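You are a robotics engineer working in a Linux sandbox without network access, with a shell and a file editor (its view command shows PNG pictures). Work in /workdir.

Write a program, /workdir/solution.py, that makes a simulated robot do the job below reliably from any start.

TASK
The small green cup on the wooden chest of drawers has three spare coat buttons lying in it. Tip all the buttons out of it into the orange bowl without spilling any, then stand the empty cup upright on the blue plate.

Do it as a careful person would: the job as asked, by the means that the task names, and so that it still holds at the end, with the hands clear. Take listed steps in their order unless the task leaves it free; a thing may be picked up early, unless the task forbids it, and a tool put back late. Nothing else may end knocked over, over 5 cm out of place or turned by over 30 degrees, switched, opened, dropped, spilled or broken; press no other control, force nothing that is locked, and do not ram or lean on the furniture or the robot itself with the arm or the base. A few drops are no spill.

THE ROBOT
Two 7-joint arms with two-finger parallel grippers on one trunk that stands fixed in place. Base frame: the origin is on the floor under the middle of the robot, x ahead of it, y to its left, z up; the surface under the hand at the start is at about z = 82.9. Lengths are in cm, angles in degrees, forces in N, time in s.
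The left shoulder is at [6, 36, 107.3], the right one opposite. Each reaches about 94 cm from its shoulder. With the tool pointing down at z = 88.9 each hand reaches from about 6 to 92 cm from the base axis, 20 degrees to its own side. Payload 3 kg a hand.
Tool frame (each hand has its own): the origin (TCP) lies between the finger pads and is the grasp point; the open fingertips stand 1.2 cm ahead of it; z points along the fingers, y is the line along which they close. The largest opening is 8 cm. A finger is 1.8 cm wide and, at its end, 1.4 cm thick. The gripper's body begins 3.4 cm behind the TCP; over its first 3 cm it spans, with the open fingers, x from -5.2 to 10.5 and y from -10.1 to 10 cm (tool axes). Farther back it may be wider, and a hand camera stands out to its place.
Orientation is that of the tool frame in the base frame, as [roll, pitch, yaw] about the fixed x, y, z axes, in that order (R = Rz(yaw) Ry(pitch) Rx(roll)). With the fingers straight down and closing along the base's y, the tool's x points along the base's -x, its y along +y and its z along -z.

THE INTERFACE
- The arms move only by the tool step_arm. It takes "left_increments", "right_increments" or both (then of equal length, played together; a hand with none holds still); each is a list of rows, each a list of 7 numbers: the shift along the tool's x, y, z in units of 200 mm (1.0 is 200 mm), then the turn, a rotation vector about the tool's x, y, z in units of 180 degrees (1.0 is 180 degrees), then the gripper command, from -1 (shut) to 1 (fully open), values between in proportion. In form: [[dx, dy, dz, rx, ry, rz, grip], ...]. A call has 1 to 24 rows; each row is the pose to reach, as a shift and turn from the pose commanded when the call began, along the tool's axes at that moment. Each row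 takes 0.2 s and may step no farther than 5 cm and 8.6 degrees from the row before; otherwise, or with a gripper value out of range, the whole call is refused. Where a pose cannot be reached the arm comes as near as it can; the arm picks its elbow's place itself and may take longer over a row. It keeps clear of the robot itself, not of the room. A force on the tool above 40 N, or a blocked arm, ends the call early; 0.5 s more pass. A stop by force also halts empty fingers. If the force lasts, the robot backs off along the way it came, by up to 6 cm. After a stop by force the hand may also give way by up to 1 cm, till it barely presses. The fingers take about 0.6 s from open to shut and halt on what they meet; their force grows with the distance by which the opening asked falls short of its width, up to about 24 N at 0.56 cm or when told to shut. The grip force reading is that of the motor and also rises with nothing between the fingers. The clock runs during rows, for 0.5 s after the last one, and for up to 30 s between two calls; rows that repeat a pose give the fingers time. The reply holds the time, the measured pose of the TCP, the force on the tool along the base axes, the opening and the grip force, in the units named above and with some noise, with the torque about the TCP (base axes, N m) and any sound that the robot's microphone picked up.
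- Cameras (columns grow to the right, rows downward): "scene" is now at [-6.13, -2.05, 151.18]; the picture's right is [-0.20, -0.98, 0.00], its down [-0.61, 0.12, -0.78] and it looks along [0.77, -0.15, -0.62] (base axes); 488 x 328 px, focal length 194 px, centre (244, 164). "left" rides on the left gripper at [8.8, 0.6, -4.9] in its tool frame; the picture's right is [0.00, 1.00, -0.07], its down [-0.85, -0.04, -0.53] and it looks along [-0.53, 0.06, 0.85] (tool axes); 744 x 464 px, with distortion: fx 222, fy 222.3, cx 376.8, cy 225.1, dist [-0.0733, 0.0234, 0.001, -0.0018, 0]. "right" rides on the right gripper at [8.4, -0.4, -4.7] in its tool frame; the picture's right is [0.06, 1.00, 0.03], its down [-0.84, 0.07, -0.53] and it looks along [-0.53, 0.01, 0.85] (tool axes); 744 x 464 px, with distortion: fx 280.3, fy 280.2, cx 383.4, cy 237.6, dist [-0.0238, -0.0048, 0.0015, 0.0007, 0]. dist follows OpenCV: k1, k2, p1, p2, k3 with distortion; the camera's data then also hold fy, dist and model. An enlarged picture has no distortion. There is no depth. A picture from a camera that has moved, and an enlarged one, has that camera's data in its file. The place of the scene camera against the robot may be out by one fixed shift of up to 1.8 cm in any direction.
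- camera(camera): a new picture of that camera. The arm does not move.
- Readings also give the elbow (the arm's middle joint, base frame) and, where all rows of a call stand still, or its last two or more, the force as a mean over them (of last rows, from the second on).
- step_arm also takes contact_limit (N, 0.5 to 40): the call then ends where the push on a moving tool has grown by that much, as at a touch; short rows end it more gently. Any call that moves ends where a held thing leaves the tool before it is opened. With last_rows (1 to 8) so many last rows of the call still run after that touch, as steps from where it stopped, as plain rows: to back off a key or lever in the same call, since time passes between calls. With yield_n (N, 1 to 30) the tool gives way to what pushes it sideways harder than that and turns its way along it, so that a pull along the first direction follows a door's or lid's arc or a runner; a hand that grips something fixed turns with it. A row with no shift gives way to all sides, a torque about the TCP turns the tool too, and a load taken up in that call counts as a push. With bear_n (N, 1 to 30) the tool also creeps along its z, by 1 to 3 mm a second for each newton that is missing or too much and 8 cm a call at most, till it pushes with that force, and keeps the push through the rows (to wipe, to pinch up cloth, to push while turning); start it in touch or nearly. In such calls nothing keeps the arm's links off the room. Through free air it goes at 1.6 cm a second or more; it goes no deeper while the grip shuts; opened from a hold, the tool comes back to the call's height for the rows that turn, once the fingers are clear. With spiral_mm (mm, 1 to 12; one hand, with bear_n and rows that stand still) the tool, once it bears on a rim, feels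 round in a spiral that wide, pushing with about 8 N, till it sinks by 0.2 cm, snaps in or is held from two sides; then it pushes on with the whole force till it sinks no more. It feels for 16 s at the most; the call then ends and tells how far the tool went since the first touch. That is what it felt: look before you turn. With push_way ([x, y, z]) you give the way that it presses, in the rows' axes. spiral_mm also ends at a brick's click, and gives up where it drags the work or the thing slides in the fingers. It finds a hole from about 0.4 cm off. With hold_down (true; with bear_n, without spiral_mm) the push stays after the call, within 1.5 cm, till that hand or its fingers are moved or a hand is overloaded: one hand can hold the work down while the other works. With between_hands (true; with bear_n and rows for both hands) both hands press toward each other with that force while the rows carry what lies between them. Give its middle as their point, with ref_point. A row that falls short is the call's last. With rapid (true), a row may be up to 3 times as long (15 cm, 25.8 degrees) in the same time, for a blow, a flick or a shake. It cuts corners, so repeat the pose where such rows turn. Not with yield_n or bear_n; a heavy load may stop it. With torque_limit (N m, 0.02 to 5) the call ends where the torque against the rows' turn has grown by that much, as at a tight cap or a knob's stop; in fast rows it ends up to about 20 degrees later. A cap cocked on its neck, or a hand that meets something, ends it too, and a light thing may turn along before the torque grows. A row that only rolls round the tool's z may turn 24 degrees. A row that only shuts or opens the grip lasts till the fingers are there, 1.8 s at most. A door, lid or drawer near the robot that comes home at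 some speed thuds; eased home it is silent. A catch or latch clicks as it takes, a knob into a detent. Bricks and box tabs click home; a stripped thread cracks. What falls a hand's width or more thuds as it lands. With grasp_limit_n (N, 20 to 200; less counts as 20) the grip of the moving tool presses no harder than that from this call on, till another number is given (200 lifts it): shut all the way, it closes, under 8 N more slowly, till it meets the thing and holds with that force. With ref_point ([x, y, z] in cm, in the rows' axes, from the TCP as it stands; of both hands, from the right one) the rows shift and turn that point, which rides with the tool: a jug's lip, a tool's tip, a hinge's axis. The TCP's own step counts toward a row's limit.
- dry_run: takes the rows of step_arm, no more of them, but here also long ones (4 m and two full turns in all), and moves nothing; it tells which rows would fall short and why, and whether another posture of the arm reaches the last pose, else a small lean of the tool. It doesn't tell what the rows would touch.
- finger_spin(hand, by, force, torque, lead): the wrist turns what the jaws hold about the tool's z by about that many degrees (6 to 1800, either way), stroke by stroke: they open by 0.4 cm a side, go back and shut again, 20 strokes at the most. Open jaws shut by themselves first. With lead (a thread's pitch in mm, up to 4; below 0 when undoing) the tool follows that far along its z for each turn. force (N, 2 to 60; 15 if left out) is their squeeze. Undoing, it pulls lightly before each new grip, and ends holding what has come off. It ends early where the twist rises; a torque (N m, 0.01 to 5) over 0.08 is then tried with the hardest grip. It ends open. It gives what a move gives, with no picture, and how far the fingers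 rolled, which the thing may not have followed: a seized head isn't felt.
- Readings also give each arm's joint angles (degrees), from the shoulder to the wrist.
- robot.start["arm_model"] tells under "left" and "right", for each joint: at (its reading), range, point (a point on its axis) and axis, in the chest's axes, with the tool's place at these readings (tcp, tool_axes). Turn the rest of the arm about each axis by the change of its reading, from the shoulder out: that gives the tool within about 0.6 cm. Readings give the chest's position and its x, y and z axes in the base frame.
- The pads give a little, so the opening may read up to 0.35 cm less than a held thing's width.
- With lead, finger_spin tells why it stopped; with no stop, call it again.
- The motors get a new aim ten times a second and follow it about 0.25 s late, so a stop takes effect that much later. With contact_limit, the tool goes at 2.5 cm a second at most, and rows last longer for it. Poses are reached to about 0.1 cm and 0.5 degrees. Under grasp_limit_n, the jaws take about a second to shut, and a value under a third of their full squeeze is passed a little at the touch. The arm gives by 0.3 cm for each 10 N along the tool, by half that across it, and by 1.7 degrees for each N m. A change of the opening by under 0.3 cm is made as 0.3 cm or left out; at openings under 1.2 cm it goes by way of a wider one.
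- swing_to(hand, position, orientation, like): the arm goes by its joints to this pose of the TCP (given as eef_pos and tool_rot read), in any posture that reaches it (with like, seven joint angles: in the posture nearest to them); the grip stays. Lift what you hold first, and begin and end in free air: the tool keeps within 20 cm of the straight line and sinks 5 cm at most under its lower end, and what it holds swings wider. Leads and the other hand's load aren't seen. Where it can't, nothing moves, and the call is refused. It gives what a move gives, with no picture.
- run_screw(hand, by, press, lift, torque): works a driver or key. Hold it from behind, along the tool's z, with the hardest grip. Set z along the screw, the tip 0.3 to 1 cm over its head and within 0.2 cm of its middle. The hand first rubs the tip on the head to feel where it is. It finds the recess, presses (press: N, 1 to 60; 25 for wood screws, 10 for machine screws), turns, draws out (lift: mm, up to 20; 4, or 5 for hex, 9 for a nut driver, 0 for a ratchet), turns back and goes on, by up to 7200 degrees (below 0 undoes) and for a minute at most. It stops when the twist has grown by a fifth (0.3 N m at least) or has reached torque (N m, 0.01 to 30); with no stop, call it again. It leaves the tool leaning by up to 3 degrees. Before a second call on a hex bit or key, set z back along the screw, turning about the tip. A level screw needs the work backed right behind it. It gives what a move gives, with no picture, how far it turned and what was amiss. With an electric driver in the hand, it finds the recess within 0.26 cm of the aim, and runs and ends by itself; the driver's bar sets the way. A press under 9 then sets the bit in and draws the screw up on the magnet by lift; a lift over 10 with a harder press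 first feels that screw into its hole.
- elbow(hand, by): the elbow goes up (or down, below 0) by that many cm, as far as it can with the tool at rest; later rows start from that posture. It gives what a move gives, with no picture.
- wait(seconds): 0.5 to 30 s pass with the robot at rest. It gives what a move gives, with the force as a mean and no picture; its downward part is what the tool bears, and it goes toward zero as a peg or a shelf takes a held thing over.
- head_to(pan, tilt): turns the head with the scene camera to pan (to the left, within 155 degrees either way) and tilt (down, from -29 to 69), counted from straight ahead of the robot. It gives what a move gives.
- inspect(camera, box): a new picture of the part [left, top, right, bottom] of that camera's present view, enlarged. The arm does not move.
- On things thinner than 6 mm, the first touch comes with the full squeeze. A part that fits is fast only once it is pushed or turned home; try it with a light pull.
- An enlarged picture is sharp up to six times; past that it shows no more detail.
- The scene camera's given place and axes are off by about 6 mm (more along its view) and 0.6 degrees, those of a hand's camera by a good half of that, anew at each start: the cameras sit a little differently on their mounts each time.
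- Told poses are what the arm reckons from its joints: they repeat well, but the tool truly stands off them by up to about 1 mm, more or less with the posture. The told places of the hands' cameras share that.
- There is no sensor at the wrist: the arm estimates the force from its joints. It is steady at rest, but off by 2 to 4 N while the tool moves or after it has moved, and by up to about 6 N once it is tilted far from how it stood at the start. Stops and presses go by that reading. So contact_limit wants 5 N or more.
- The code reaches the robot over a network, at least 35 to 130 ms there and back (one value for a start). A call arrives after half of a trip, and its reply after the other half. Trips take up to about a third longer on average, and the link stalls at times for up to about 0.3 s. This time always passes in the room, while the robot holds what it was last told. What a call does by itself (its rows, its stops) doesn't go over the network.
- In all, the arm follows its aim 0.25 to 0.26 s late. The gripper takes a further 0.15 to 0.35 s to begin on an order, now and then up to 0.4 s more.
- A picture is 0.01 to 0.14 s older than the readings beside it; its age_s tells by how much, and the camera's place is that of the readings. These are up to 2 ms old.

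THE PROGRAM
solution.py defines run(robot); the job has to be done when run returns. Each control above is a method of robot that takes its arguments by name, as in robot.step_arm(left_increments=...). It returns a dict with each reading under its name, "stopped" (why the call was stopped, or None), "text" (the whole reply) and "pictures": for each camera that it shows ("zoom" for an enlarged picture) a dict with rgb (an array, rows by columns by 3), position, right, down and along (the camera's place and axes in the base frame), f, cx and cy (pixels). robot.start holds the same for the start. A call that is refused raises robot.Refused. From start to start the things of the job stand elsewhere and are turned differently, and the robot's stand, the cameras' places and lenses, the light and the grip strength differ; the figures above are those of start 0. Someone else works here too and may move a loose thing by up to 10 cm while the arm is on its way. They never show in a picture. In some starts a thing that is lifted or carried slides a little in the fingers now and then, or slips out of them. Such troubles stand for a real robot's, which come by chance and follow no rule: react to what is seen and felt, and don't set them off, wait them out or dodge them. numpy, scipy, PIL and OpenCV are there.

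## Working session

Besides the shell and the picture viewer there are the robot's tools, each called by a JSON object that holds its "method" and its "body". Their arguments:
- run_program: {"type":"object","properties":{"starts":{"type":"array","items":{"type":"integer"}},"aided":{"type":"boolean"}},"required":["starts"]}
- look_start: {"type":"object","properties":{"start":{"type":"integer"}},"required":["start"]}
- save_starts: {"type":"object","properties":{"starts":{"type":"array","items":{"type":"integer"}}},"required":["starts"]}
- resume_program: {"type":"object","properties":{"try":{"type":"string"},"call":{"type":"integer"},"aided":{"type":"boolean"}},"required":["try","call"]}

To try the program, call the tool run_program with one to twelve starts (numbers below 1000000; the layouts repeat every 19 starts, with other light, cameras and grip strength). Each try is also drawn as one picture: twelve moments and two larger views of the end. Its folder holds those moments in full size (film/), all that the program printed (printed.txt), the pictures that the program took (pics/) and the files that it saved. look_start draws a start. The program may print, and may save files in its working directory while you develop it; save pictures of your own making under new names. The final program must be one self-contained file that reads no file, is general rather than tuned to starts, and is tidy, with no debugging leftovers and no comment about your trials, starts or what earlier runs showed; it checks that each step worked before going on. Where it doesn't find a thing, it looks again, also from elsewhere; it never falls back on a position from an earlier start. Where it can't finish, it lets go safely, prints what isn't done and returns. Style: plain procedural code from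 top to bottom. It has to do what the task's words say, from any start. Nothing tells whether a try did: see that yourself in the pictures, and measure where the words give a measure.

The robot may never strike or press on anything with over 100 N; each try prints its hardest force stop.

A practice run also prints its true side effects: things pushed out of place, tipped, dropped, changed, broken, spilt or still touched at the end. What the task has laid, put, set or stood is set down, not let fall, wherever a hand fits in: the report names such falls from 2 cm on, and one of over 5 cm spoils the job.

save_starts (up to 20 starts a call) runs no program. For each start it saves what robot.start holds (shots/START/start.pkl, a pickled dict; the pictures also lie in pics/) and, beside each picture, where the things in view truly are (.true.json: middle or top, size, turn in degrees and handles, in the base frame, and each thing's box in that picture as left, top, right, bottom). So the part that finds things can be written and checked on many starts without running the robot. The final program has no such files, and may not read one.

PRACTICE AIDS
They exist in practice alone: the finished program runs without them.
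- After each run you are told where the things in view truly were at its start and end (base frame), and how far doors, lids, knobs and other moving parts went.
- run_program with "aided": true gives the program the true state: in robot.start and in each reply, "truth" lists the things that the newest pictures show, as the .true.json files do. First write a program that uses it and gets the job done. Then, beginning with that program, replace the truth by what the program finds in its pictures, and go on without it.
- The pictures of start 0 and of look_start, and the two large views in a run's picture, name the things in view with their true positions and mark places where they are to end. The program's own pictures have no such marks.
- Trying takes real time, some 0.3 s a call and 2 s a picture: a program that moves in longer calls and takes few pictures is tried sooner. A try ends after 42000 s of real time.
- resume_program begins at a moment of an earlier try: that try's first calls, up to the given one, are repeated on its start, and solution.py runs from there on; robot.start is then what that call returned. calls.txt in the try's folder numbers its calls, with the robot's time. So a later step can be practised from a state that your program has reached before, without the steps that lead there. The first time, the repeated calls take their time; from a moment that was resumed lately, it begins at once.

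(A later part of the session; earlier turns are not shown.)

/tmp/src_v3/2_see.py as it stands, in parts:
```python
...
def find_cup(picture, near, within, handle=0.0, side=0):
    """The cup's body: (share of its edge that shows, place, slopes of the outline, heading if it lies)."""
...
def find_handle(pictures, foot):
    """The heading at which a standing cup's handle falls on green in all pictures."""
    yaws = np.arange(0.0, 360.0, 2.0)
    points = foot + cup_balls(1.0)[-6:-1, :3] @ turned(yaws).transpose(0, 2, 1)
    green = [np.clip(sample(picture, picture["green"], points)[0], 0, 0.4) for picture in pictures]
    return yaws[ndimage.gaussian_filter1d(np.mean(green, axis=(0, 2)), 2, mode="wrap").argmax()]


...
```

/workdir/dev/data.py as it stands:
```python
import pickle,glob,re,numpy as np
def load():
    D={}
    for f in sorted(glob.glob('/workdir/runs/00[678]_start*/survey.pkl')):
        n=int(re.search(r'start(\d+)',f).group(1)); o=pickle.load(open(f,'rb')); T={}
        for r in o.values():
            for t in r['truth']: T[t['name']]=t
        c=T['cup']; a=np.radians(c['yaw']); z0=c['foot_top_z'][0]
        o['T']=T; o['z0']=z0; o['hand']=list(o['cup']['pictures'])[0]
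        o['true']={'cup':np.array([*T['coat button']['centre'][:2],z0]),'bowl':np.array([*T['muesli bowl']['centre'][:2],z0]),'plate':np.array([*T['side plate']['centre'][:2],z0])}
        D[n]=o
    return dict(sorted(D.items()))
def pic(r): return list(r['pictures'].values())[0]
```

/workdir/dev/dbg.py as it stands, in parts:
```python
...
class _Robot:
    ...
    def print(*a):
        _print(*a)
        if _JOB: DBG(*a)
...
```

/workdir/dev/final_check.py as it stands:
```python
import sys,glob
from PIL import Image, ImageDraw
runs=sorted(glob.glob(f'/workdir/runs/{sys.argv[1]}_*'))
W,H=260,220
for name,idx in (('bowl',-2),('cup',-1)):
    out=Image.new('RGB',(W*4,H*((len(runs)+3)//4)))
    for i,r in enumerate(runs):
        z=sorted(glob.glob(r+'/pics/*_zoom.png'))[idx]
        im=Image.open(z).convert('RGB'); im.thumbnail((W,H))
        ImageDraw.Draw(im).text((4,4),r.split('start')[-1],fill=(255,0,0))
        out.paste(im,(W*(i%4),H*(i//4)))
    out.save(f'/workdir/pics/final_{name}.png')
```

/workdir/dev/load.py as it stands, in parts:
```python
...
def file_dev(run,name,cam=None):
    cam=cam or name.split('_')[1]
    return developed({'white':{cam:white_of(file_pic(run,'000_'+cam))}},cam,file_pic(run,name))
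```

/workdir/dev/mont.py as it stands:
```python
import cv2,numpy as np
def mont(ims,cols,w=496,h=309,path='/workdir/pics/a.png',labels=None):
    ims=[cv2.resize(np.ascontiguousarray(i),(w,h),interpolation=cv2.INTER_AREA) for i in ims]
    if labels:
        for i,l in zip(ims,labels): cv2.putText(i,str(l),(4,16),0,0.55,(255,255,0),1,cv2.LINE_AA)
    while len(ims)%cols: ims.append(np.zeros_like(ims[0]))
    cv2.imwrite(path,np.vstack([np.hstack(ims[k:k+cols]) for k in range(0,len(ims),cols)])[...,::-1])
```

{"method": "run_program", "body": {"starts": [8012,8013,8014,8015,8016,8017,8018,8019,8020,8021,8022,8023]}}

```text
start 8012: the program ran to its end; ended at 190 s after 124 calls; force stops 0; side effects: none; picture: runs/038_start8012/film.png
truly, at the start (base frame, cm): cup middle [81.0, 31.7, 85.5], turned -34.0 degrees; muesli bowl middle [70.7, 3.3, 85.3], turned 138.0 degrees; coat button middle [79.4, 32.8, 84.1], turned -54.0 degrees; side plate middle [84.2, -18.2, 83.4], turned -154.0 degrees; hand cream bottle middle [62.6, 31.9, 87.0], turned 132.0 degrees; earphone case middle [60.9, 39.5, 83.2], turned 160.0 degrees; cordless phone middle [93.4, 27.8, 96.9], turned -88.0 degrees; phone charger middle [94.2, 27.8, 90.3], turned -88.0 degrees
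truly, at the end (base frame, cm): cup middle [86.4, -18.6, 86.0], turned -20.0 degrees; muesli bowl middle [70.7, 3.3, 85.3], turned 138.0 degrees; coat button middle [70.0, 1.0, 83.1], turned -123.0 degrees; coat button middle [72.6, 2.2, 83.1], turned 6.0 degrees; coat button middle [70.2, 5.0, 83.1], turned 62.0 degrees; side plate middle [84.2, -18.2, 83.4], turned -154.0 degrees; hand cream bottle middle [62.6, 31.9, 87.0], turned 132.0 degrees; earphone case middle [60.9, 39.5, 83.2], turned 160.0 degrees
truly, parts that move: top left pine drawer slides from 0 (shut) to 314 (open) mm: 0 at the start, 0 to 0 on the way, 0 at the end; top right pine drawer slides from 0 (shut) to 314 (open) mm: 0 at the start, 0 to 0 on the way, 0 at the end
Trouble: the cup is not between the fingers
Done: all 3 buttons lie in the bowl.
Done: the cup stands upright on the plate.

start 8013: the program ran to its end; ended at 106 s after 71 calls; force stops 0; side effects: none; picture: runs/038_start8013/film.png
truly, at the start (base frame, cm): cup middle [68.4, 16.4, 85.0], turned 80.0 degrees; muesli bowl middle [87.6, -5.5, 84.8], turned -130.0 degrees; coat button middle [68.0, 14.6, 83.6], turned 60.0 degrees; side plate middle [70.1, -22.6, 82.8], turned -162.0 degrees; earphone case middle [70.4, 33.4, 83.7], turned 141.0 degrees; hand cream bottle middle [81.1, 24.0, 86.5], turned 151.0 degrees
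truly, at the end (base frame, cm): cup middle [70.0, -21.7, 85.5], turned 104.0 degrees; muesli bowl middle [87.6, -5.5, 84.8], turned -130.0 degrees; side plate middle [70.1, -22.6, 82.8], turned -162.0 degrees
truly, parts that move: top left pine drawer slides from 0 (shut) to 314 (open) mm: 39.1 at the start, 39.1 to 39.1 on the way, 39.1 at the end; top right pine drawer slides from 0 (shut) to 314 (open) mm: 0 at the start, 0 to 0 on the way, 0 at the end
Done: all 3 buttons lie in the bowl.
Done: the cup stands upright on the plate.

start 8014: the program ran to its end; ended at 168 s after 111 calls; force stops 0; side effects: none; picture: runs/038_start8014/film.png
truly, at the start (base frame, cm): cup middle [81.2, 19.5, 85.5], turned 20.0 degrees; muesli bowl middle [77.8, 6.0, 85.3], turned -180.0 degrees; side plate middle [89.6, -20.0, 83.4], turned 42.0 degrees; hand cream bottle middle [75.4, 35.1, 87.7], turned 151.0 degrees; earphone case middle [68.9, 40.7, 83.2], turned 114.0 degrees
truly, at the end (base frame, cm): cup middle [91.1, -19.3, 86.0], turned -17.0 degrees; muesli bowl middle [77.8, 6.0, 85.3], turned -180.0 degrees; coat button middle [76.4, 5.4, 83.1], turned -176.0 degrees; coat button middle [77.0, 8.3, 83.1], turned 42.0 degrees; coat button middle [78.3, 5.8, 83.4], turned 135.0 degrees; side plate middle [89.6, -20.0, 83.4], turned 42.0 degrees; earphone case middle [68.9, 40.7, 83.2], turned 114.0 degrees
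truly, parts that move: top left pine drawer slides from 0 (shut) to 314 (open) mm: 0 at the start, 0 to 0 on the way, 0 at the end; top right pine drawer slides from 0 (shut) to 314 (open) mm: 0 at the start, 0 to 0 on the way, 0 at the end
Done: all 3 buttons lie in the bowl.
Done: the cup stands upright on the plate.

start 8015: the program ran to its end; ended at 171 s after 110 calls; force stops 0; side effects: none; picture: runs/038_start8015/film.png
truly, at the start (base frame, cm): cup middle [85.9, 36.0, 85.2], turned 117.0 degrees; muesli bowl middle [78.1, 11.1, 85.0], turned -131.0 degrees; side plate middle [87.0, -24.6, 83.1], turned -21.0 degrees; hand cream bottle middle [74.5, 27.4, 86.9], turned 140.0 degrees; earphone case middle [71.3, 42.4, 85.4], turned 110.0 degrees
truly, at the end (base frame, cm): cup middle [88.5, -25.0, 85.7], turned -5.0 degrees; muesli bowl middle [78.1, 11.1, 85.0], turned -131.0 degrees; coat button middle [78.9, 13.3, 82.8], turned 105.0 degrees; coat button middle [76.9, 10.4, 82.8], turned 128.0 degrees; coat button middle [75.0, 11.7, 83.3], turned -42.0 degrees; side plate middle [87.0, -24.6, 83.1], turned -21.0 degrees; earphone case middle [71.3, 42.4, 85.4], turned 110.0 degrees
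truly, parts that move: top left pine drawer slides from 0 (shut) to 314 (open) mm: 45 at the start, 45 to 45 on the way, 45 at the end; top right pine drawer slides from 0 (shut) to 314 (open) mm: 38.2 at the start, 38.2 to 38.2 on the way, 38.2 at the end
Done: all 3 buttons lie in the bowl.
Done: the cup stands upright on the plate.

start 8016: the program ran to its end; ended at 178 s after 117 calls; force stops 0; side effects: none; picture: runs/038_start8016/film.png
truly, at the start (base frame, cm): cup middle [72.6, 30.3, 85.1], turned 168.0 degrees; muesli bowl middle [72.5, 7.3, 84.9], turned 62.0 degrees; side plate middle [72.9, -15.9, 82.9], turned -147.0 degrees; earphone case middle [63.0, 44.7, 82.8], turned -148.0 degrees; hand cream bottle middle [75.4, 37.9, 87.1], turned 141.0 degrees
truly, at the end (base frame, cm): cup middle [70.5, -14.7, 85.6], turned 138.0 degrees; muesli bowl middle [72.5, 7.3, 84.9], turned 62.0 degrees; coat button middle [71.4, 6.8, 82.7], turned 127.0 degrees; coat button middle [74.1, 7.7, 82.7], turned 15.0 degrees; coat button middle [71.7, 9.2, 82.7], turned -139.0 degrees; side plate middle [72.9, -15.9, 82.9], turned -147.0 degrees; earphone case middle [63.0, 44.7, 82.8], turned -148.0 degrees
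truly, parts that move: top left pine drawer slides from 0 (shut) to 314 (open) mm: 0 at the start, 0 to 0 on the way, 0 at the end; top right pine drawer slides from 0 (shut) to 314 (open) mm: 0 at the start, 0 to 0 on the way, 0 at the end
Trouble: the cup does not show where it was seen before
Done: all 3 buttons lie in the bowl.
Done: the cup stands upright on the plate.

start 8017: the program ran to its end; ended at 148 s after 97 calls; force stops 0; side effects: none; picture: runs/038_start8017/film.png
truly, at the start (base frame, cm): cup middle [75.0, 19.6, 86.0], turned 103.0 degrees; muesli bowl middle [84.2, 3.0, 85.8], turned -160.0 degrees; side plate middle [77.4, -22.8, 83.9], turned 107.0 degrees; hand cream bottle middle [66.2, 30.0, 87.9], turned 161.0 degrees; earphone case middle [60.8, 36.2, 84.8], turned 180.0 degrees; hall table lamp middle [79.0, -51.7, 115.3], turned -158.0 degrees
truly, at the end (base frame, cm): cup middle [77.3, -21.9, 86.5], turned 75.0 degrees; muesli bowl middle [84.2, 3.0, 85.8], turned -160.0 degrees; coat button middle [83.8, 2.8, 83.6], turned -171.0 degrees; coat button middle [83.2, 5.2, 83.6], turned 10.0 degrees; coat button middle [85.6, 1.2, 83.6], turned 179.0 degrees; side plate middle [77.4, -22.8, 83.9], turned 107.0 degrees; hall table lamp middle [79.0, -51.7, 115.3], turned -158.0 degrees; earphone case middle [60.8, 36.2, 84.8], turned 180.0 degrees; hand cream bottle middle [66.2, 30.0, 87.9], turned 161.0 degrees
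truly, parts that move: top left pine drawer slides from 0 (shut) to 314 (open) mm: 0 at the start, 0 to 0 on the way, 0 at the end; top right pine drawer slides from 0 (shut) to 314 (open) mm: 41 at the start, 41 to 41 on the way, 41 at the end
Done: all 3 buttons lie in the bowl.
Done: the cup stands upright on the plate.

start 8018: the program ran to its end; ended at 115 s after 77 calls; force stops 0; side effects: none; picture: runs/038_start8018/film.png
truly, at the start (base frame, cm): cup middle [75.7, 4.4, 86.2], turned -82.0 degrees; muesli bowl middle [88.8, -8.9, 86.0], turned -175.0 degrees; side plate middle [65.9, -26.2, 84.0], turned -33.0 degrees; hand cream bottle middle [70.3, 21.9, 88.2], turned 121.0 degrees; earphone case middle [66.1, 30.8, 84.0], turned 153.0 degrees
truly, at the end (base frame, cm): cup middle [64.9, -25.1, 86.7], turned 135.0 degrees; muesli bowl middle [88.8, -8.9, 86.0], turned -175.0 degrees; coat button middle [90.9, -7.9, 83.7], turned 139.0 degrees; side plate middle [65.9, -26.2, 84.0], turned -33.0 degrees
truly, parts that move: top left pine drawer slides from 0 (shut) to 314 (open) mm: 0 at the start, 0 to 0 on the way, 0 at the end; top right pine drawer slides from 0 (shut) to 314 (open) mm: 0 at the start, 0 to 0 on the way, 0 at the end
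Done: all 3 buttons lie in the bowl.
Done: the cup stands upright on the plate.

start 8019: the program ran to its end; ended at 177 s after 103 calls; force stops 0; side effects: none; picture: runs/038_start8019/film.png
truly, at the start (base frame, cm): cup middle [65.6, 16.3, 86.7], turned -23.0 degrees; muesli bowl middle [65.1, -1.2, 86.5], turned 5.0 degrees; coat button middle [63.9, 17.0, 85.3], turned -43.0 degrees; side plate middle [86.7, -25.1, 84.6], turned -102.0 degrees; hand cream bottle middle [72.0, 31.3, 88.7], turned 162.0 degrees; earphone case middle [62.2, 35.5, 84.5], turned 180.0 degrees; cordless phone middle [95.6, 22.5, 97.4], turned -89.0 degrees
truly, at the end (base frame, cm): cup middle [87.3, -25.6, 87.2], turned -60.0 degrees; muesli bowl middle [65.1, -1.2, 86.5], turned 5.0 degrees; coat button middle [65.3, 1.2, 84.3], turned 60.0 degrees; coat button middle [63.6, 0.6, 84.6], turned 114.0 degrees; side plate middle [86.7, -25.1, 84.6], turned -102.0 degrees; earphone case middle [62.2, 35.5, 84.5], turned 180.0 degrees
truly, parts that move: top left pine drawer slides from 0 (shut) to 314 (open) mm: 0 at the start, 0 to 0 on the way, 0 at the end; top right pine drawer slides from 0 (shut) to 314 (open) mm: 0 at the start, 0 to 0 on the way, 0 at the end
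Done: all 3 buttons lie in the bowl.
Done: the cup stands upright on the plate.

start 8020: the program ran to its end; ended at 99 s after 74 calls; force stops 0; side effects: none; picture: runs/038_start8020/film.png
truly, at the start (base frame, cm): cup middle [71.9, -29.1, 85.2], turned 140.0 degrees; muesli bowl middle [73.8, -53.2, 85.0], turned -46.0 degrees; side plate middle [53.0, -67.0, 83.1], turned -107.0 degrees
truly, at the end (base frame, cm): cup middle [52.5, -66.0, 85.7], turned 124.0 degrees; muesli bowl middle [73.8, -53.2, 85.0], turned -46.0 degrees; coat button middle [73.4, -53.6, 82.8], turned -59.0 degrees; coat button middle [72.3, -55.7, 83.0], turned 107.0 degrees; coat button middle [72.7, -51.3, 82.8], turned -10.0 degrees; side plate middle [53.0, -67.0, 83.1], turned -107.0 degrees
truly, parts that move: top left pine drawer slides from 0 (shut) to 314 (open) mm: 0 at the start, 0 to 0 on the way, 0 at the end; top right pine drawer slides from 0 (shut) to 314 (open) mm: 0 at the start, 0 to 0 on the way, 0 at the end
Done: all 3 buttons lie in the bowl.
Done: the cup stands upright on the plate.

start 8021: the program ran to its end; ended at 162 s after 116 calls; force stops 0; side effects: none; picture: runs/038_start8021/film.png
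truly, at the start (base frame, cm): cup middle [82.3, 13.4, 84.8], turned 86.0 degrees; muesli bowl middle [80.7, -1.5, 84.6], turned -98.0 degrees; side plate middle [86.2, -23.0, 82.7], turned -15.0 degrees; hand cream bottle middle [74.6, 34.5, 86.2], turned -160.0 degrees
truly, at the end (base frame, cm): cup middle [88.6, -23.7, 85.3], turned -10.0 degrees; muesli bowl middle [80.7, -1.5, 84.6], turned -98.0 degrees; side plate middle [86.2, -23.0, 82.7], turned -15.0 degrees; earphone case middle [66.0, 36.2, 82.5], turned 175.0 degrees
truly, parts that move: top left pine drawer slides from 0 (shut) to 314 (open) mm: 0 at the start, 0 to 0 on the way, 0 at the end; top right pine drawer slides from 0 (shut) to 314 (open) mm: 47.6 at the start, 47.6 to 47.6 on the way, 47.6 at the end
Done: all 3 buttons lie in the bowl.
Done: the cup stands upright on the plate.

start 8022: the program ran to its end; ended at 170 s after 109 calls; force stops 0; side effects: none; picture: runs/038_start8022/film.png
truly, at the start (base frame, cm): cup middle [82.3, 12.2, 85.8], turned 69.0 degrees; muesli bowl middle [67.5, 3.4, 85.6], turned 89.0 degrees; side plate middle [78.6, -28.2, 83.6], turned -56.0 degrees; earphone case middle [70.7, 34.2, 86.2], turned 41.0 degrees; hand cream bottle middle [78.8, 30.3, 87.4], turned 148.0 degrees
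truly, at the end (base frame, cm): cup middle [79.8, -27.6, 86.3], turned 43.0 degrees; muesli bowl middle [67.5, 3.4, 85.6], turned 89.0 degrees; coat button middle [66.6, 4.9, 83.3], turned 61.0 degrees; coat button middle [66.0, 5.6, 83.8], turned 10.0 degrees; coat button middle [69.0, 5.0, 83.3], turned 155.0 degrees; side plate middle [78.6, -28.2, 83.6], turned -56.0 degrees; earphone case middle [70.7, 34.2, 86.2], turned 41.0 degrees
truly, parts that move: top left pine drawer slides from 0 (shut) to 314 (open) mm: 0 at the start, 0 to 0 on the way, 0 at the end; top right pine drawer slides from 0 (shut) to 314 (open) mm: 0 at the start, 0 to 0 on the way, 0 at the end
Done: all 3 buttons lie in the bowl.
Done: the cup stands upright on the plate.

start 8023: the program ran to its end; ended at 100 s after 72 calls; force stops 0; side effects: none; picture: runs/038_start8023/film.png
truly, at the start (base frame, cm): cup middle [68.3, 13.2, 85.3], turned -3.0 degrees; muesli bowl middle [54.2, -5.1, 85.1], turned 130.0 degrees; coat button middle [66.4, 13.3, 83.9], turned -23.0 degrees; side plate middle [87.2, -12.1, 83.1], turned -126.0 degrees; cordless phone middle [65.7, 25.7, 95.7], turned -46.0 degrees; phone charger middle [66.3, 26.2, 90.0], turned -46.0 degrees; phone charger plug middle [80.7, 20.7, 92.5], turned -46.0 degrees; hand cream bottle middle [42.9, 7.8, 86.7], turned -126.0 degrees; travel adapter middle [56.6, 34.2, 83.1], turned -173.0 degrees; phone charger cord middle [77.3, 20.8, 84.2]; earphone case middle [33.2, 13.6, 83.0], turned 164.0 degrees
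truly, at the end (base frame, cm): cup middle [87.2, -14.8, 85.8], turned -75.0 degrees; muesli bowl middle [54.2, -5.1, 85.1], turned 130.0 degrees; coat button middle [53.8, -4.3, 82.9], turned 14.0 degrees; coat button middle [54.7, -6.2, 83.1], turned -98.0 degrees; coat button middle [54.0, -7.6, 83.3], turned -46.0 degrees; side plate middle [87.2, -12.1, 83.1], turned -126.0 degrees; cordless phone middle [65.7, 25.7, 95.7], turned -46.0 degrees; earphone case middle [33.2, 13.6, 83.0], turned 164.0 degrees; hand cream bottle middle [42.9, 7.8, 86.7], turned -126.0 degrees; travel adapter middle [56.6, 34.2, 83.1], turned -173.0 degrees
truly, parts that move: top left pine drawer slides from 0 (shut) to 314 (open) mm: 44.2 at the start, 44.2 to 44.2 on the way, 44.2 at the end; top right pine drawer slides from 0 (shut) to 314 (open) mm: 0 at the start, 0 to 0 on the way, 0 at the end
Done: all 3 buttons lie in the bowl.
Done: the cup stands upright on the plate.
```

```bash
cd /workdir && python dev/final_check.py 038; for s in 8012 8016; do echo == $s; cat runs/038_start$s/calls.txt | awk '{printf "%s:%s:%s ", $1,$2,$4}' | cut -c1-1500; echo; ls runs/038_start$s/pics | grep png | tr '\n' ' '; echo; done
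```

```text
== 8012
1:0.1:camera 2:0.1:camera 3:0.2:camera 4:6.9:swing_to 5:10.0:swing_to 6:11.4:swing_to 7:11.4:camera 8:14.2:swing_to 9:16.8:swing_to 10:16.8:camera 11:19.4:swing_to 12:19.4:camera 13:19.5:inspect 14:25.2:swing_to 15:27.0:swing_to 16:27.1:camera 17:29.1:step_arm 18:32.4:step_arm 19:34.2:step_arm 20:34.2:camera 21:35.9:step_arm 22:35.9:camera 23:37.3:swing_to 24:39.2:swing_to 25:40.9:swing_to 26:41.0:camera 27:41.1:camera 28:41.2:camera 29:43.4:swing_to 30:44.9:swing_to 31:46.3:swing_to 32:47.5:swing_to 33:48.3:swing_to 34:49.2:swing_to 35:50.0:swing_to 36:51.0:swing_to 37:51.9:swing_to 38:52.7:swing_to 39:53.6:swing_to 40:54.5:swing_to 41:56.0:wait 42:57.3:swing_to 43:58.6:swing_to 44:59.9:swing_to 45:60.9:swing_to 46:62.4:swing_to 47:62.5:camera 48:62.6:inspect 49:64.2:swing_to 50:65.5:swing_to 51:65.6:camera 52:67.0:step_arm 53:70.3:step_arm 54:71.8:step_arm 55:73.6:step_arm 56:76.8:swing_to 57:76.9:camera 58:76.9:camera 59:77.0:camera 60:84.4:swing_to 61:84.4:camera 62:87.4:swing_to 63:90.6:swing_to 64:90.7:camera 65:91.0:inspect 66:94.2:swing_to 67:97.0:swing_to 68:97.0:camera 69:97.1:inspect 70:101.2:swing_to 71:101.2:camera 72:104.2:step_arm 73:107.8:step_arm 74:109.7:step_arm 75:111.9:step_arm 76:113.6:step_arm 77:116.1:swing_to 78:116.1:camera 79:116.2:camera 80:116.2:camera 81:123.1:swing_to 82:123.1:camera 83:126.1:swing_to 84:129.3:swing_to 85:129.4:camera 86:129.6:inspect 87:132.9:swing_to 88:135.6:swing_to 89:135.7:camera 90:135.7:inspect 91:141.7:swing_to 92:141.8

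000_left.png 000_right.png 000_scene.png 001_left.png 002_right.png 003_scene.png 008_right.png 012_left.png 015_left.png 016_zoom.png 020_left.png 025_left.png 027_left.png 032_left.png 033_right.png 034_scene.png 057_left.png 058_zoom.png 061_left.png 069_left.png 070_right.png 071_scene.png 074_right.png 078_left.png 079_zoom.png 083_right.png 084_zoom.png 086_right.png 096_left.png 097_right.png 098_scene.png 101_right.png 104_left.png 105_zoom.png 109_right.png 110_zoom.png 113_right.png 118_right.png 120_right.png 125_left.png 126_scene.png 127_right.png 134_left.png 135_right.png 136_scene.png 138_right.png 142_left.png 143_zoom.png 146_right.png 147_zoom.png 
== 8016
1:0.1:camera 2:0.2:camera 3:0.3:camera 4:6.8:swing_to 5:9.2:swing_to 6:9.2:camera 7:12.5:swing_to 8:14.5:swing_to 9:17.6:swing_to 10:17.7:camera 11:19.4:swing_to 12:19.5:camera 13:19.6:inspect 14:24.7:swing_to 15:24.8:camera 16:26.9:step_arm 17:31.1:step_arm 18:32.8:step_arm 19:32.9:camera 20:34.5:step_arm 21:34.6:camera 22:36.6:swing_to 23:36.6:camera 24:38.1:step_arm 25:41.3:step_arm 26:43.1:step_arm 27:44.9:step_arm 28:47.5:swing_to 29:47.6:camera 30:47.7:camera 31:47.8:camera 32:54.5:swing_to 33:54.6:camera 34:57.7:swing_to 35:60.8:swing_to 36:60.9:camera 37:63.2:swing_to 38:63.2:camera 39:63.3:inspect 40:70.6:swing_to 41:71.5:swing_to 42:71.5:camera 43:73.6:swing_to 44:75.1:swing_to 45:76.4:swing_to 46:76.4:camera 47:76.5:camera 48:76.6:camera 49:83.0:swing_to 50:83.1:camera 51:85.5:swing_to 52:88.5:swing_to 53:88.6:camera 54:90.4:swing_to 55:90.4:camera 56:90.5:inspect 57:97.3:swing_to 58:100.2:swing_to 59:100.3:camera 60:102.8:step_arm 61:106.1:step_arm 62:107.9:step_arm 63:107.9:camera 64:109.6:step_arm 65:109.7:camera 66:111.3:swing_to 67:112.5:swing_to 68:112.5:camera 69:112.7:camera 70:112.8:camera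 71:114.5:swing_to 72:116.6:swing_to 73:118.1:swing_to 74:119.3:swing_to 75:120.1:swing_to 76:121.0:swing_to 77:121.9:swing_to 78:122.9:swing_to 79:123.8:swing_to 80:124.6:swing_to 81:125.5:swing_to 82:126.5:swing_to 83:128.1:wait 84:129.3:swing_to 85:130.6:swing_to 86:132.7:swing_to 87:134.2:swing_to 88:135.8:swing_to 89:136.8:swing_to 90:136.9:camera 91:137.0:inspect 92

000_left.png 000_right.png 000_scene.png 001_left.png 002_right.png 003_scene.png 007_right.png 013_left.png 015_left.png 016_zoom.png 019_left.png 024_left.png 026_left.png 029_left.png 036_left.png 037_right.png 038_scene.png 041_right.png 045_left.png 047_left.png 048_zoom.png 052_left.png 057_left.png 058_right.png 059_scene.png 062_right.png 066_left.png 068_left.png 069_zoom.png 073_left.png 078_left.png 081_left.png 084_left.png 085_right.png 086_scene.png 109_left.png 110_zoom.png 115_right.png 116_scene.png 117_left.png 125_left.png 126_right.png 127_scene.png 129_right.png 133_left.png 134_zoom.png 138_right.png 139_zoom.png 
```

View /workdir/pics/final_bowl.png

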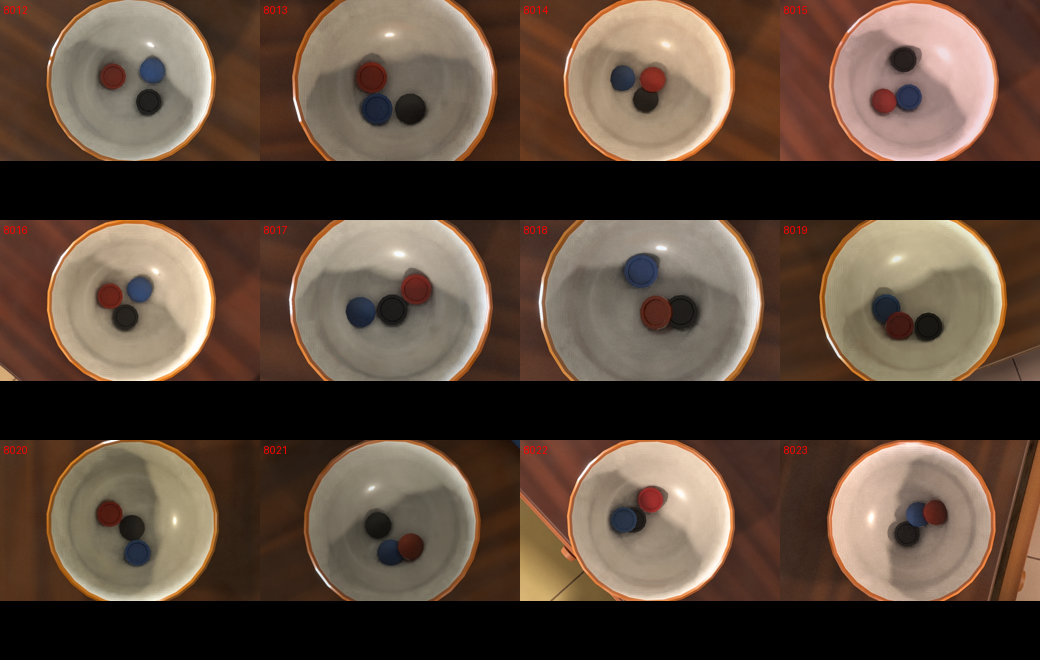

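View /workdir/pics/final_cup.png

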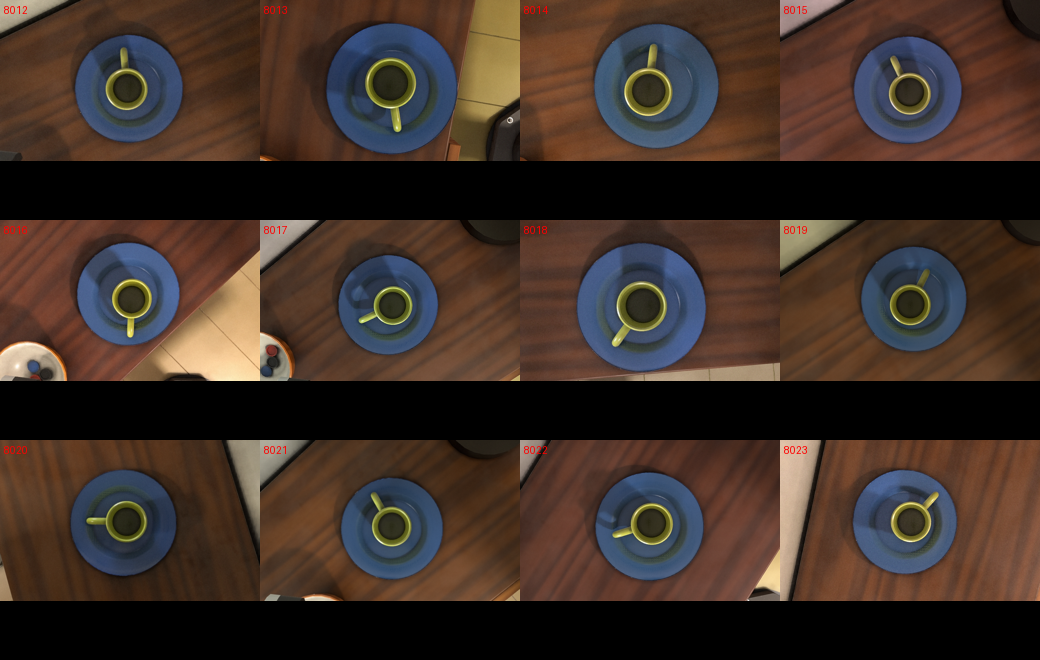

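View /workdir/runs/038_start8016/film.png

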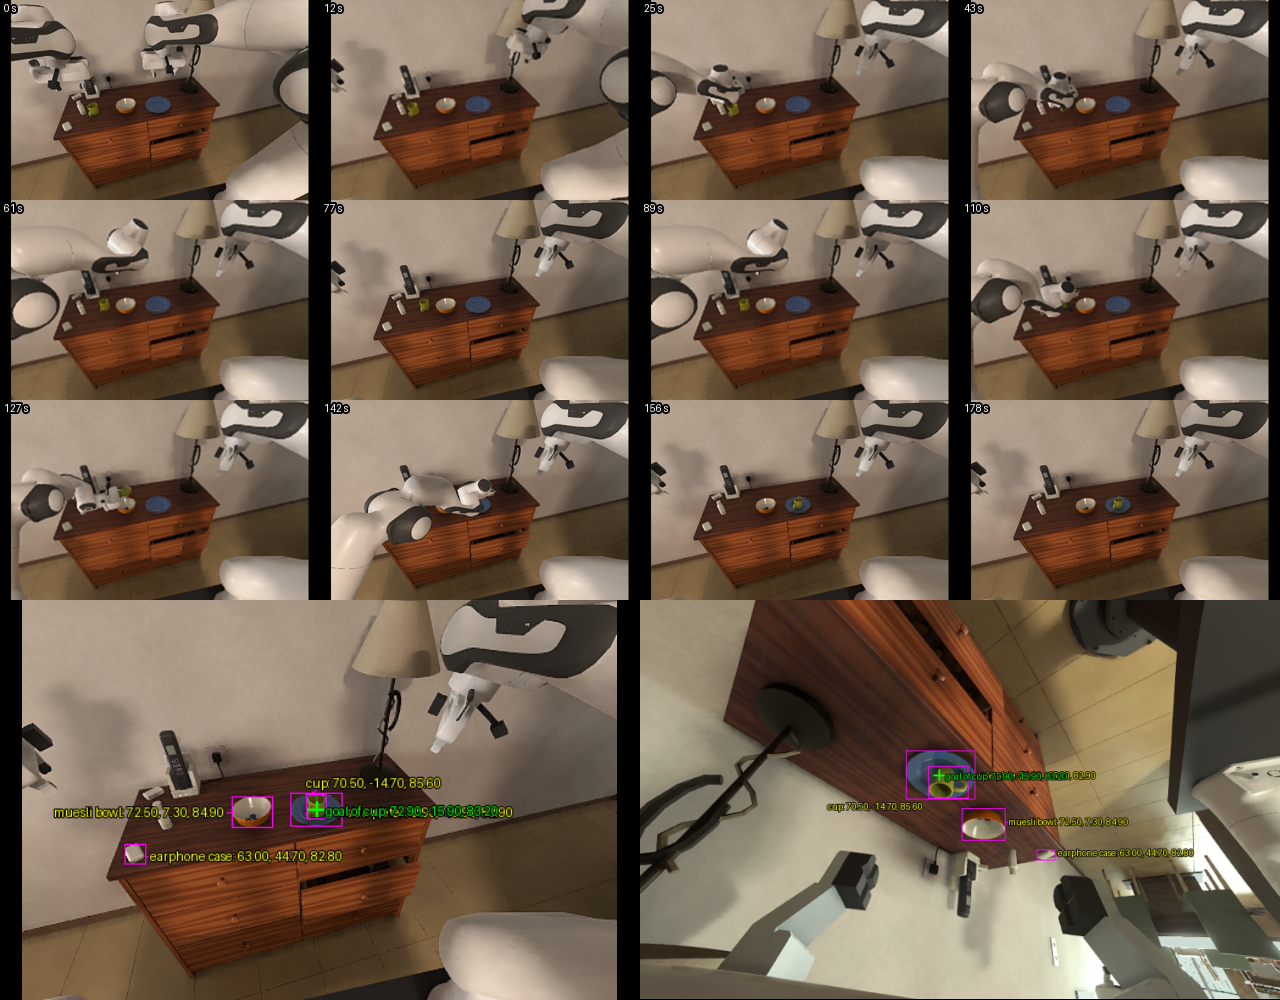

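View /workdir/runs/038_start8012/film.png

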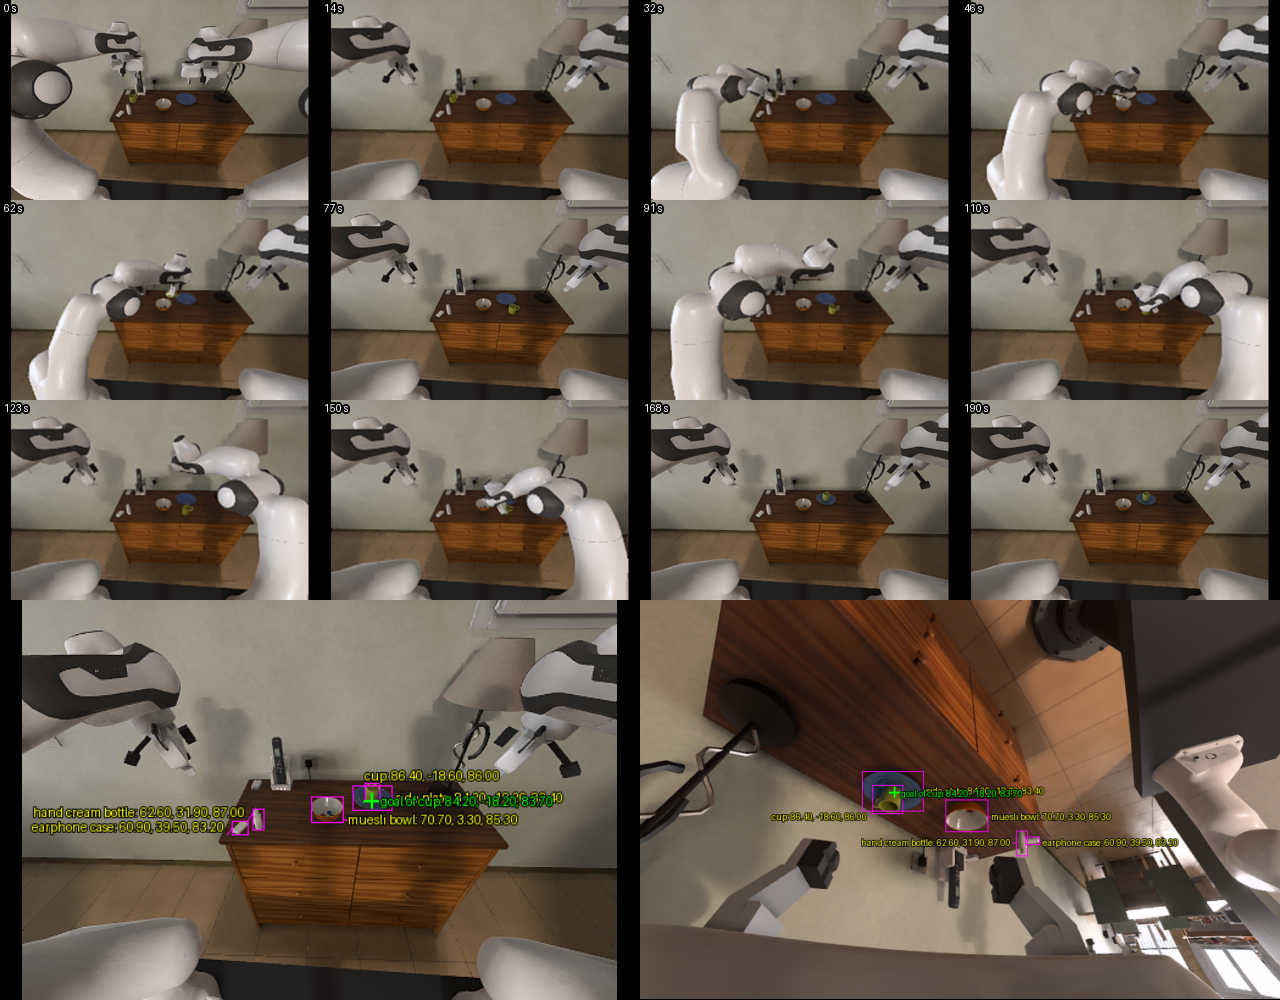

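```bash
cd /workdir && cat dev/load.py | head -60; python - <<'E'
from PIL import Image, ImageDraw
names=[('8012','084_zoom'),('8012','086_right'),('8012','110_zoom'),('8012','113_right'),('8016','052_left'),('8016','073_left')]
out=Image.new('RGB',(744*2,464*3))
for i,(s,n) in enumerate(names):
    im=Image.open(f'runs/038_start{s}/pics/{n}.png').convert('RGB'); im.thumbnail((744,464))
    ImageDraw.Draw(im).text((4,4),s+' '+n,fill=(255,0,0))
    out.paste(im,(744*(i%2),464*(i//2)))
out.save('pics/a.png')
E
```

```text
import sys,time,os
from data import *
from mont import mont
exec(''.join(open('/workdir/src/'+f).read() for f in sorted(os.listdir('/workdir/src')) if f.endswith('.py'))+open('/workdir/dev/dbg.py').read())

def run_pics(name):
    d=pickle.load(open(f'/workdir/runs/{name}/pics.pkl','rb'))
    for e in d['pics']: e['pic']['rgb']=cv2.imdecode(e['pic']['rgb'],1); e['pic']['camera']=e['camera']
    return d

import glob
def all_runs(*pre):
    for p in pre:
        for f in sorted(glob.glob(f'/workdir/runs/{p}_start*')):
            if os.path.exists(f+'/pics.pkl'): yield os.path.basename(f), run_pics(os.path.basename(f))
def true_cup(e):
    c=[t for t in e['truth'] if t['name']=='cup']
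    if not c or c[0]['tilt']>3: return None,None
    c=c[0]; return np.array([*(np.array(c['centre'])-1.95*heading(np.array(c['yaw'])))[:2],(sum(c['foot_top_z'])+c['centre'][2])/3-3.25]),c['yaw']
def dev_pic(d,k):
    e=d['pics'][k]
    return developed({'white':{e['camera']:white_of(d['start']['pictures'][e['camera']])}},e['camera'],e['pic'])
def crop(p,c,r,n=240):
    u=project(p,c); h=int(r*p['f']/norm(c-p['position'])); im=cv2.copyMakeBorder(p['rgb'],600,600,600,600,0); u=u.astype(int)+600
    return cv2.resize(im[u[1]-h:u[1]+h,u[0]-h:u[0]+h],(n,n))
def dev0(p): return developed({'white':{0:white_of(p)}},0,p)
import json
def file_pic(run,name):
    b=f'/workdir/runs/{run}/pics/{name}'; p={k:(np.array(v) if isinstance(v,list) else v) for k,v in json.load(open(b+'.json')).items()}
    p['rgb']=cv2.imread(b+'.png')[...,::-1].copy(); return p
def file_dev(run,name,cam=None):
    cam=cam or name.split('_')[1]
    return developed({'white':{cam:white_of(file_pic(run,'000_'+cam))}},cam,file_pic(run,name))
```

View /workdir/pics/a.png

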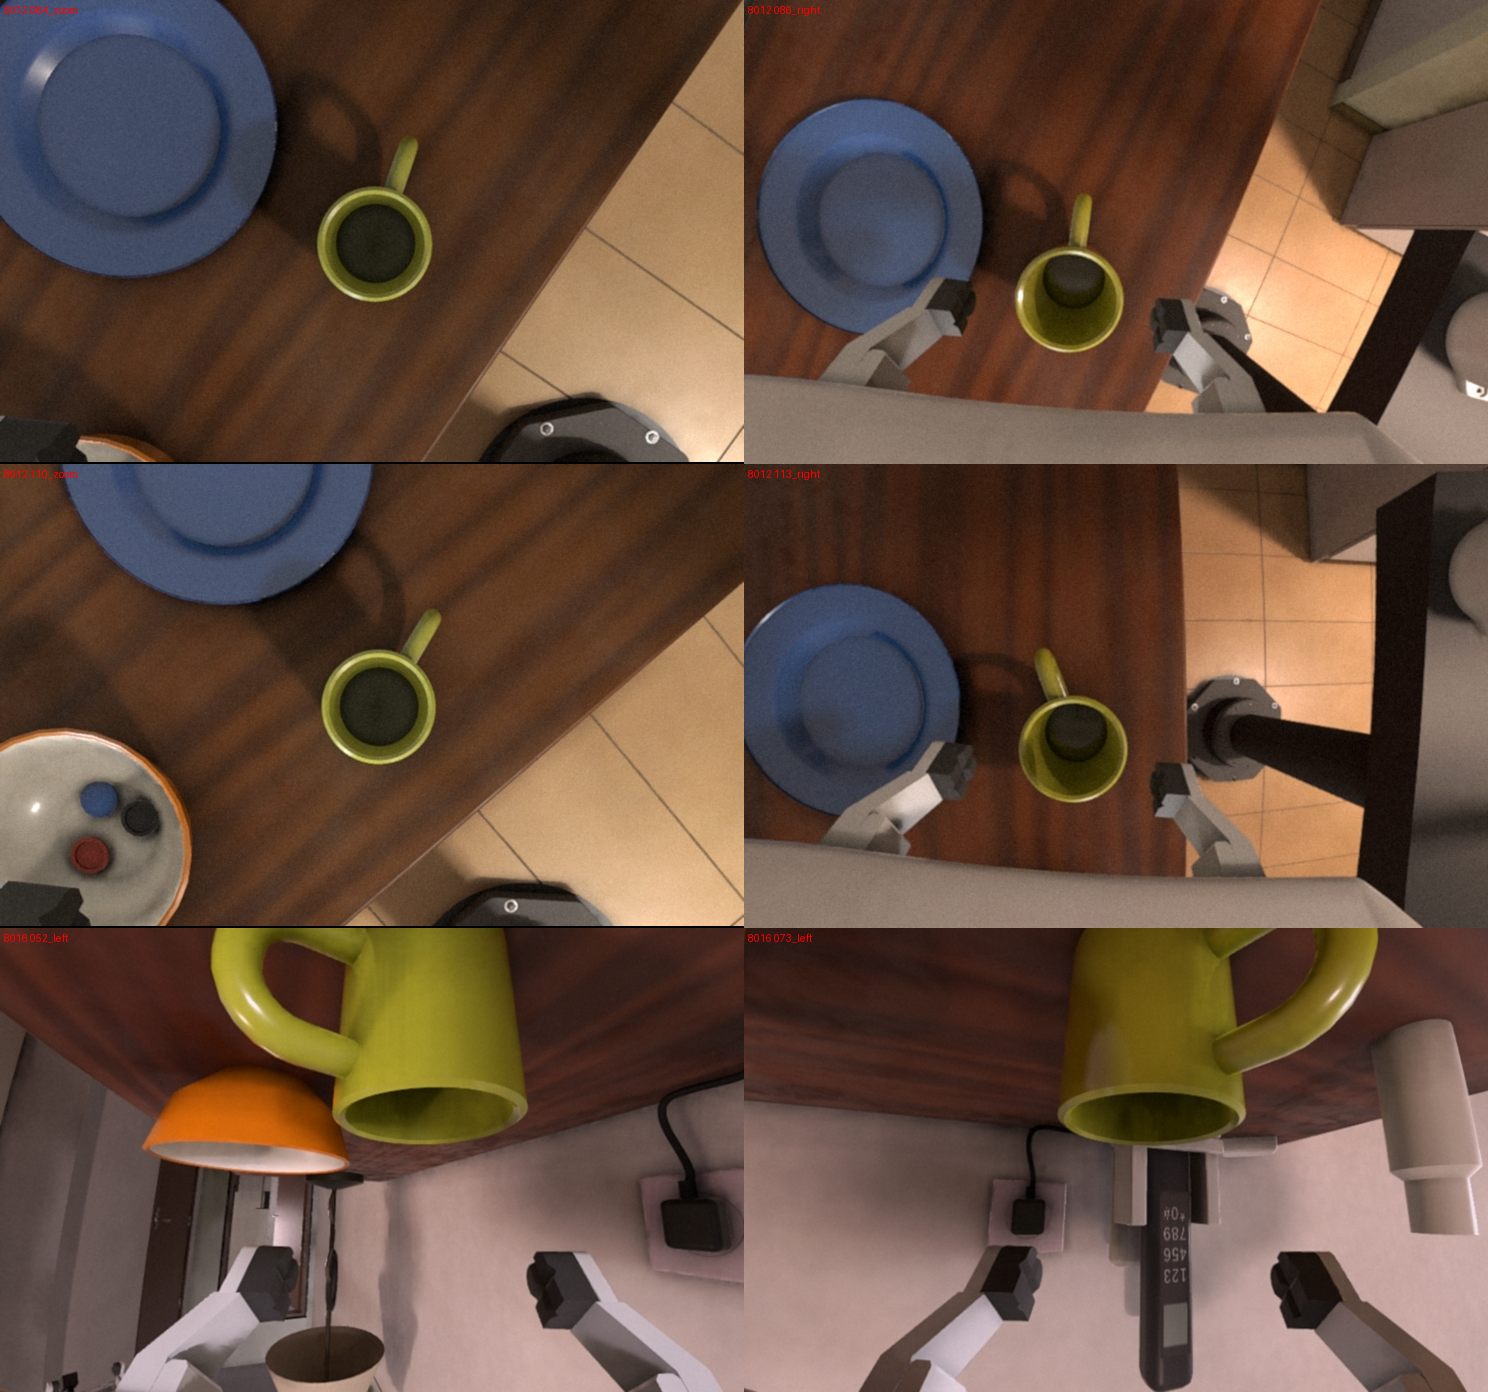

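```bash
cd /workdir/dev && cat > t40.py <<'E'
from load import *
r='038_start8012'
for n,c in (('083_right','right'),('084_zoom','right'),('086_right','right'),('097_right','right'),('101_right','right'),('109_right','right'),('110_zoom','right'),('113_right','right')):
    p=file_dev(r,n,c)
    s,pl,_,_=find_cup(p,np.array([66,-15,82.25]),30)
    print(n,round(s,2),pl.round(2),find_handle([p],pl))
E
python t40.py; cat ../runs/038_start8012/pics/086_right.json
```

```text
083_right 0.99 [ 68.01 -21.25  82.25] 286.0
084_zoom 0.97 [ 67.91 -21.19  82.25] 286.0
086_right 0.91 [ 67.86 -20.87  82.25] 288.0
097_right 0.99 [ 67.07 -15.36  82.25] 224.0
101_right 0.73 [ 66.34 -15.32  82.25] 292.0
109_right 0.98 [ 66.35 -15.47  82.25] 288.0
110_zoom 0.98 [ 66.3  -15.44  82.25] 290.0
113_right 0.95 [ 66.35 -16.05  82.25] 290.0
{"position": [68.99, -25.22, 102.66], "right": [-0.9, -0.4328, 0.0523], "down": [-0.431, 0.9014, 0.0405], "along": [-0.0647, 0.0139, -0.9978], "f": 243.3, "cx": 353.6, "cy": 233.4, "fy": 242.9, "dist": [-0.0795, 0.0129, -0.0012, 0.0013, 0], "model": "radial", "age_s": 0.137}
```

```bash
cd /workdir && cmp solution.py /tmp/solution_v3.py && cat > solution.py <<'E'
def run(robot):
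    s = robot.start
    print({k: s[k] for k in ("time", "right_eef_pos", "right_tool_rot", "right_width", "right_wrist_force", "stopped") if k in s})
    robot.camera(camera="right")
    robot.camera(camera="left")
E
```

```text
(no output)
```

{"method": "resume_program", "body": {"try": "038_start8012", "call": 72, "aided": true}}

```text
start 8012: the program ran to its end; ended at 104 s after 2 calls; force stops 0; side effects: none; picture: runs/039_start8012/film.png
truly, at the start (base frame, cm): cup middle [81.0, 31.7, 85.5], turned -34.0 degrees; muesli bowl middle [70.7, 3.3, 85.3], turned 138.0 degrees; coat button middle [79.4, 32.8, 84.1], turned -54.0 degrees; side plate middle [84.2, -18.2, 83.4], turned -154.0 degrees; hand cream bottle middle [62.6, 31.9, 87.0], turned 132.0 degrees; earphone case middle [60.9, 39.5, 83.2], turned 160.0 degrees; cordless phone middle [93.4, 27.8, 96.9], turned -88.0 degrees; phone charger middle [94.2, 27.8, 90.3], turned -88.0 degrees
truly, at the end (base frame, cm): cup middle [68.0, -17.1, 85.5], turned -68.0 degrees; muesli bowl middle [70.7, 3.3, 85.3], turned 138.0 degrees; coat button middle [70.0, 1.0, 83.1], turned -123.0 degrees; coat button middle [72.6, 2.2, 83.1], turned 6.0 degrees; side plate middle [84.2, -18.2, 83.4], turned -154.0 degrees; top right pine drawer middle [70.9, -37.5, 64.5], slid to 0.0 (shut 0.0, open 31.4); hand cream bottle middle [62.6, 31.9, 87.0], turned 132.0 degrees; earphone case middle [60.9, 39.5, 83.2], turned 160.0 degrees; hall table lamp middle [89.6, -55.9, 114.8], turned 154.0 degrees
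truly, parts that move: top left pine drawer slides from 0 (shut) to 314 (open) mm: 0 at the start, 0 to 0 on the way, 0 at the end; top right pine drawer slides from 0 (shut) to 314 (open) mm: 0 at the start, 0 to 0 on the way, 0 at the end
{'time': 104.2, 'right_eef_pos': [67.67, -21.07, 92.19], 'right_tool_rot': [179.9, -35.0, -70.1], 'right_width': 8.0, 'right_wrist_force': [1.3, -1.4, 0.2], 'stopped': None}
```

{"method": "resume_program", "body": {"try": "038_start8012", "call": 73, "aided": true}}

```text
start 8012: the program ran to its end; ended at 108 s after 2 calls; force stops 0; side effects: hall cup is still touched; picture: runs/040_start8012/film.png
truly, at the start (base frame, cm): cup middle [81.0, 31.7, 85.5], turned -34.0 degrees; muesli bowl middle [70.7, 3.3, 85.3], turned 138.0 degrees; coat button middle [79.4, 32.8, 84.1], turned -54.0 degrees; side plate middle [84.2, -18.2, 83.4], turned -154.0 degrees; hand cream bottle middle [62.6, 31.9, 87.0], turned 132.0 degrees; earphone case middle [60.9, 39.5, 83.2], turned 160.0 degrees; cordless phone middle [93.4, 27.8, 96.9], turned -88.0 degrees; phone charger middle [94.2, 27.8, 90.3], turned -88.0 degrees
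truly, at the end (base frame, cm): cup middle [68.0, -17.1, 85.5], turned -69.0 degrees; muesli bowl middle [70.7, 3.3, 85.3], turned 138.0 degrees; coat button middle [70.0, 1.0, 83.1], turned -123.0 degrees; coat button middle [72.6, 2.2, 83.1], turned 6.0 degrees; side plate middle [84.2, -18.2, 83.4], turned -154.0 degrees; top right pine drawer middle [70.9, -37.5, 64.5], slid to 0.0 (shut 0.0, open 31.4); hand cream bottle middle [62.6, 31.9, 87.0], turned 132.0 degrees; earphone case middle [60.9, 39.5, 83.2], turned 160.0 degrees; top left pine drawer middle [69.2, 16.5, 64.5], slid to 0.0 (shut 0.0, open 31.4)
truly, parts that move: top right pine drawer slides from 0 (shut) to 314 (open) mm: 0 at the start, 0 to 0 on the way, 0 at the end; top left pine drawer slides from 0 (shut) to 314 (open) mm: 0 at the start, 0 to 0 on the way, 0 at the end
{'time': 107.8, 'right_eef_pos': [67.67, -21.1, 87.95], 'right_tool_rot': [-179.9, -34.3, -69.5], 'right_width': 8.0, 'right_wrist_force': [1.6, -1.4, 2.2], 'stopped': "stopped in row 14 (right hand): the force on the tool changed by as much as was asked; the commanded pose now lies on the row's line, as far along as the tool got"}
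```

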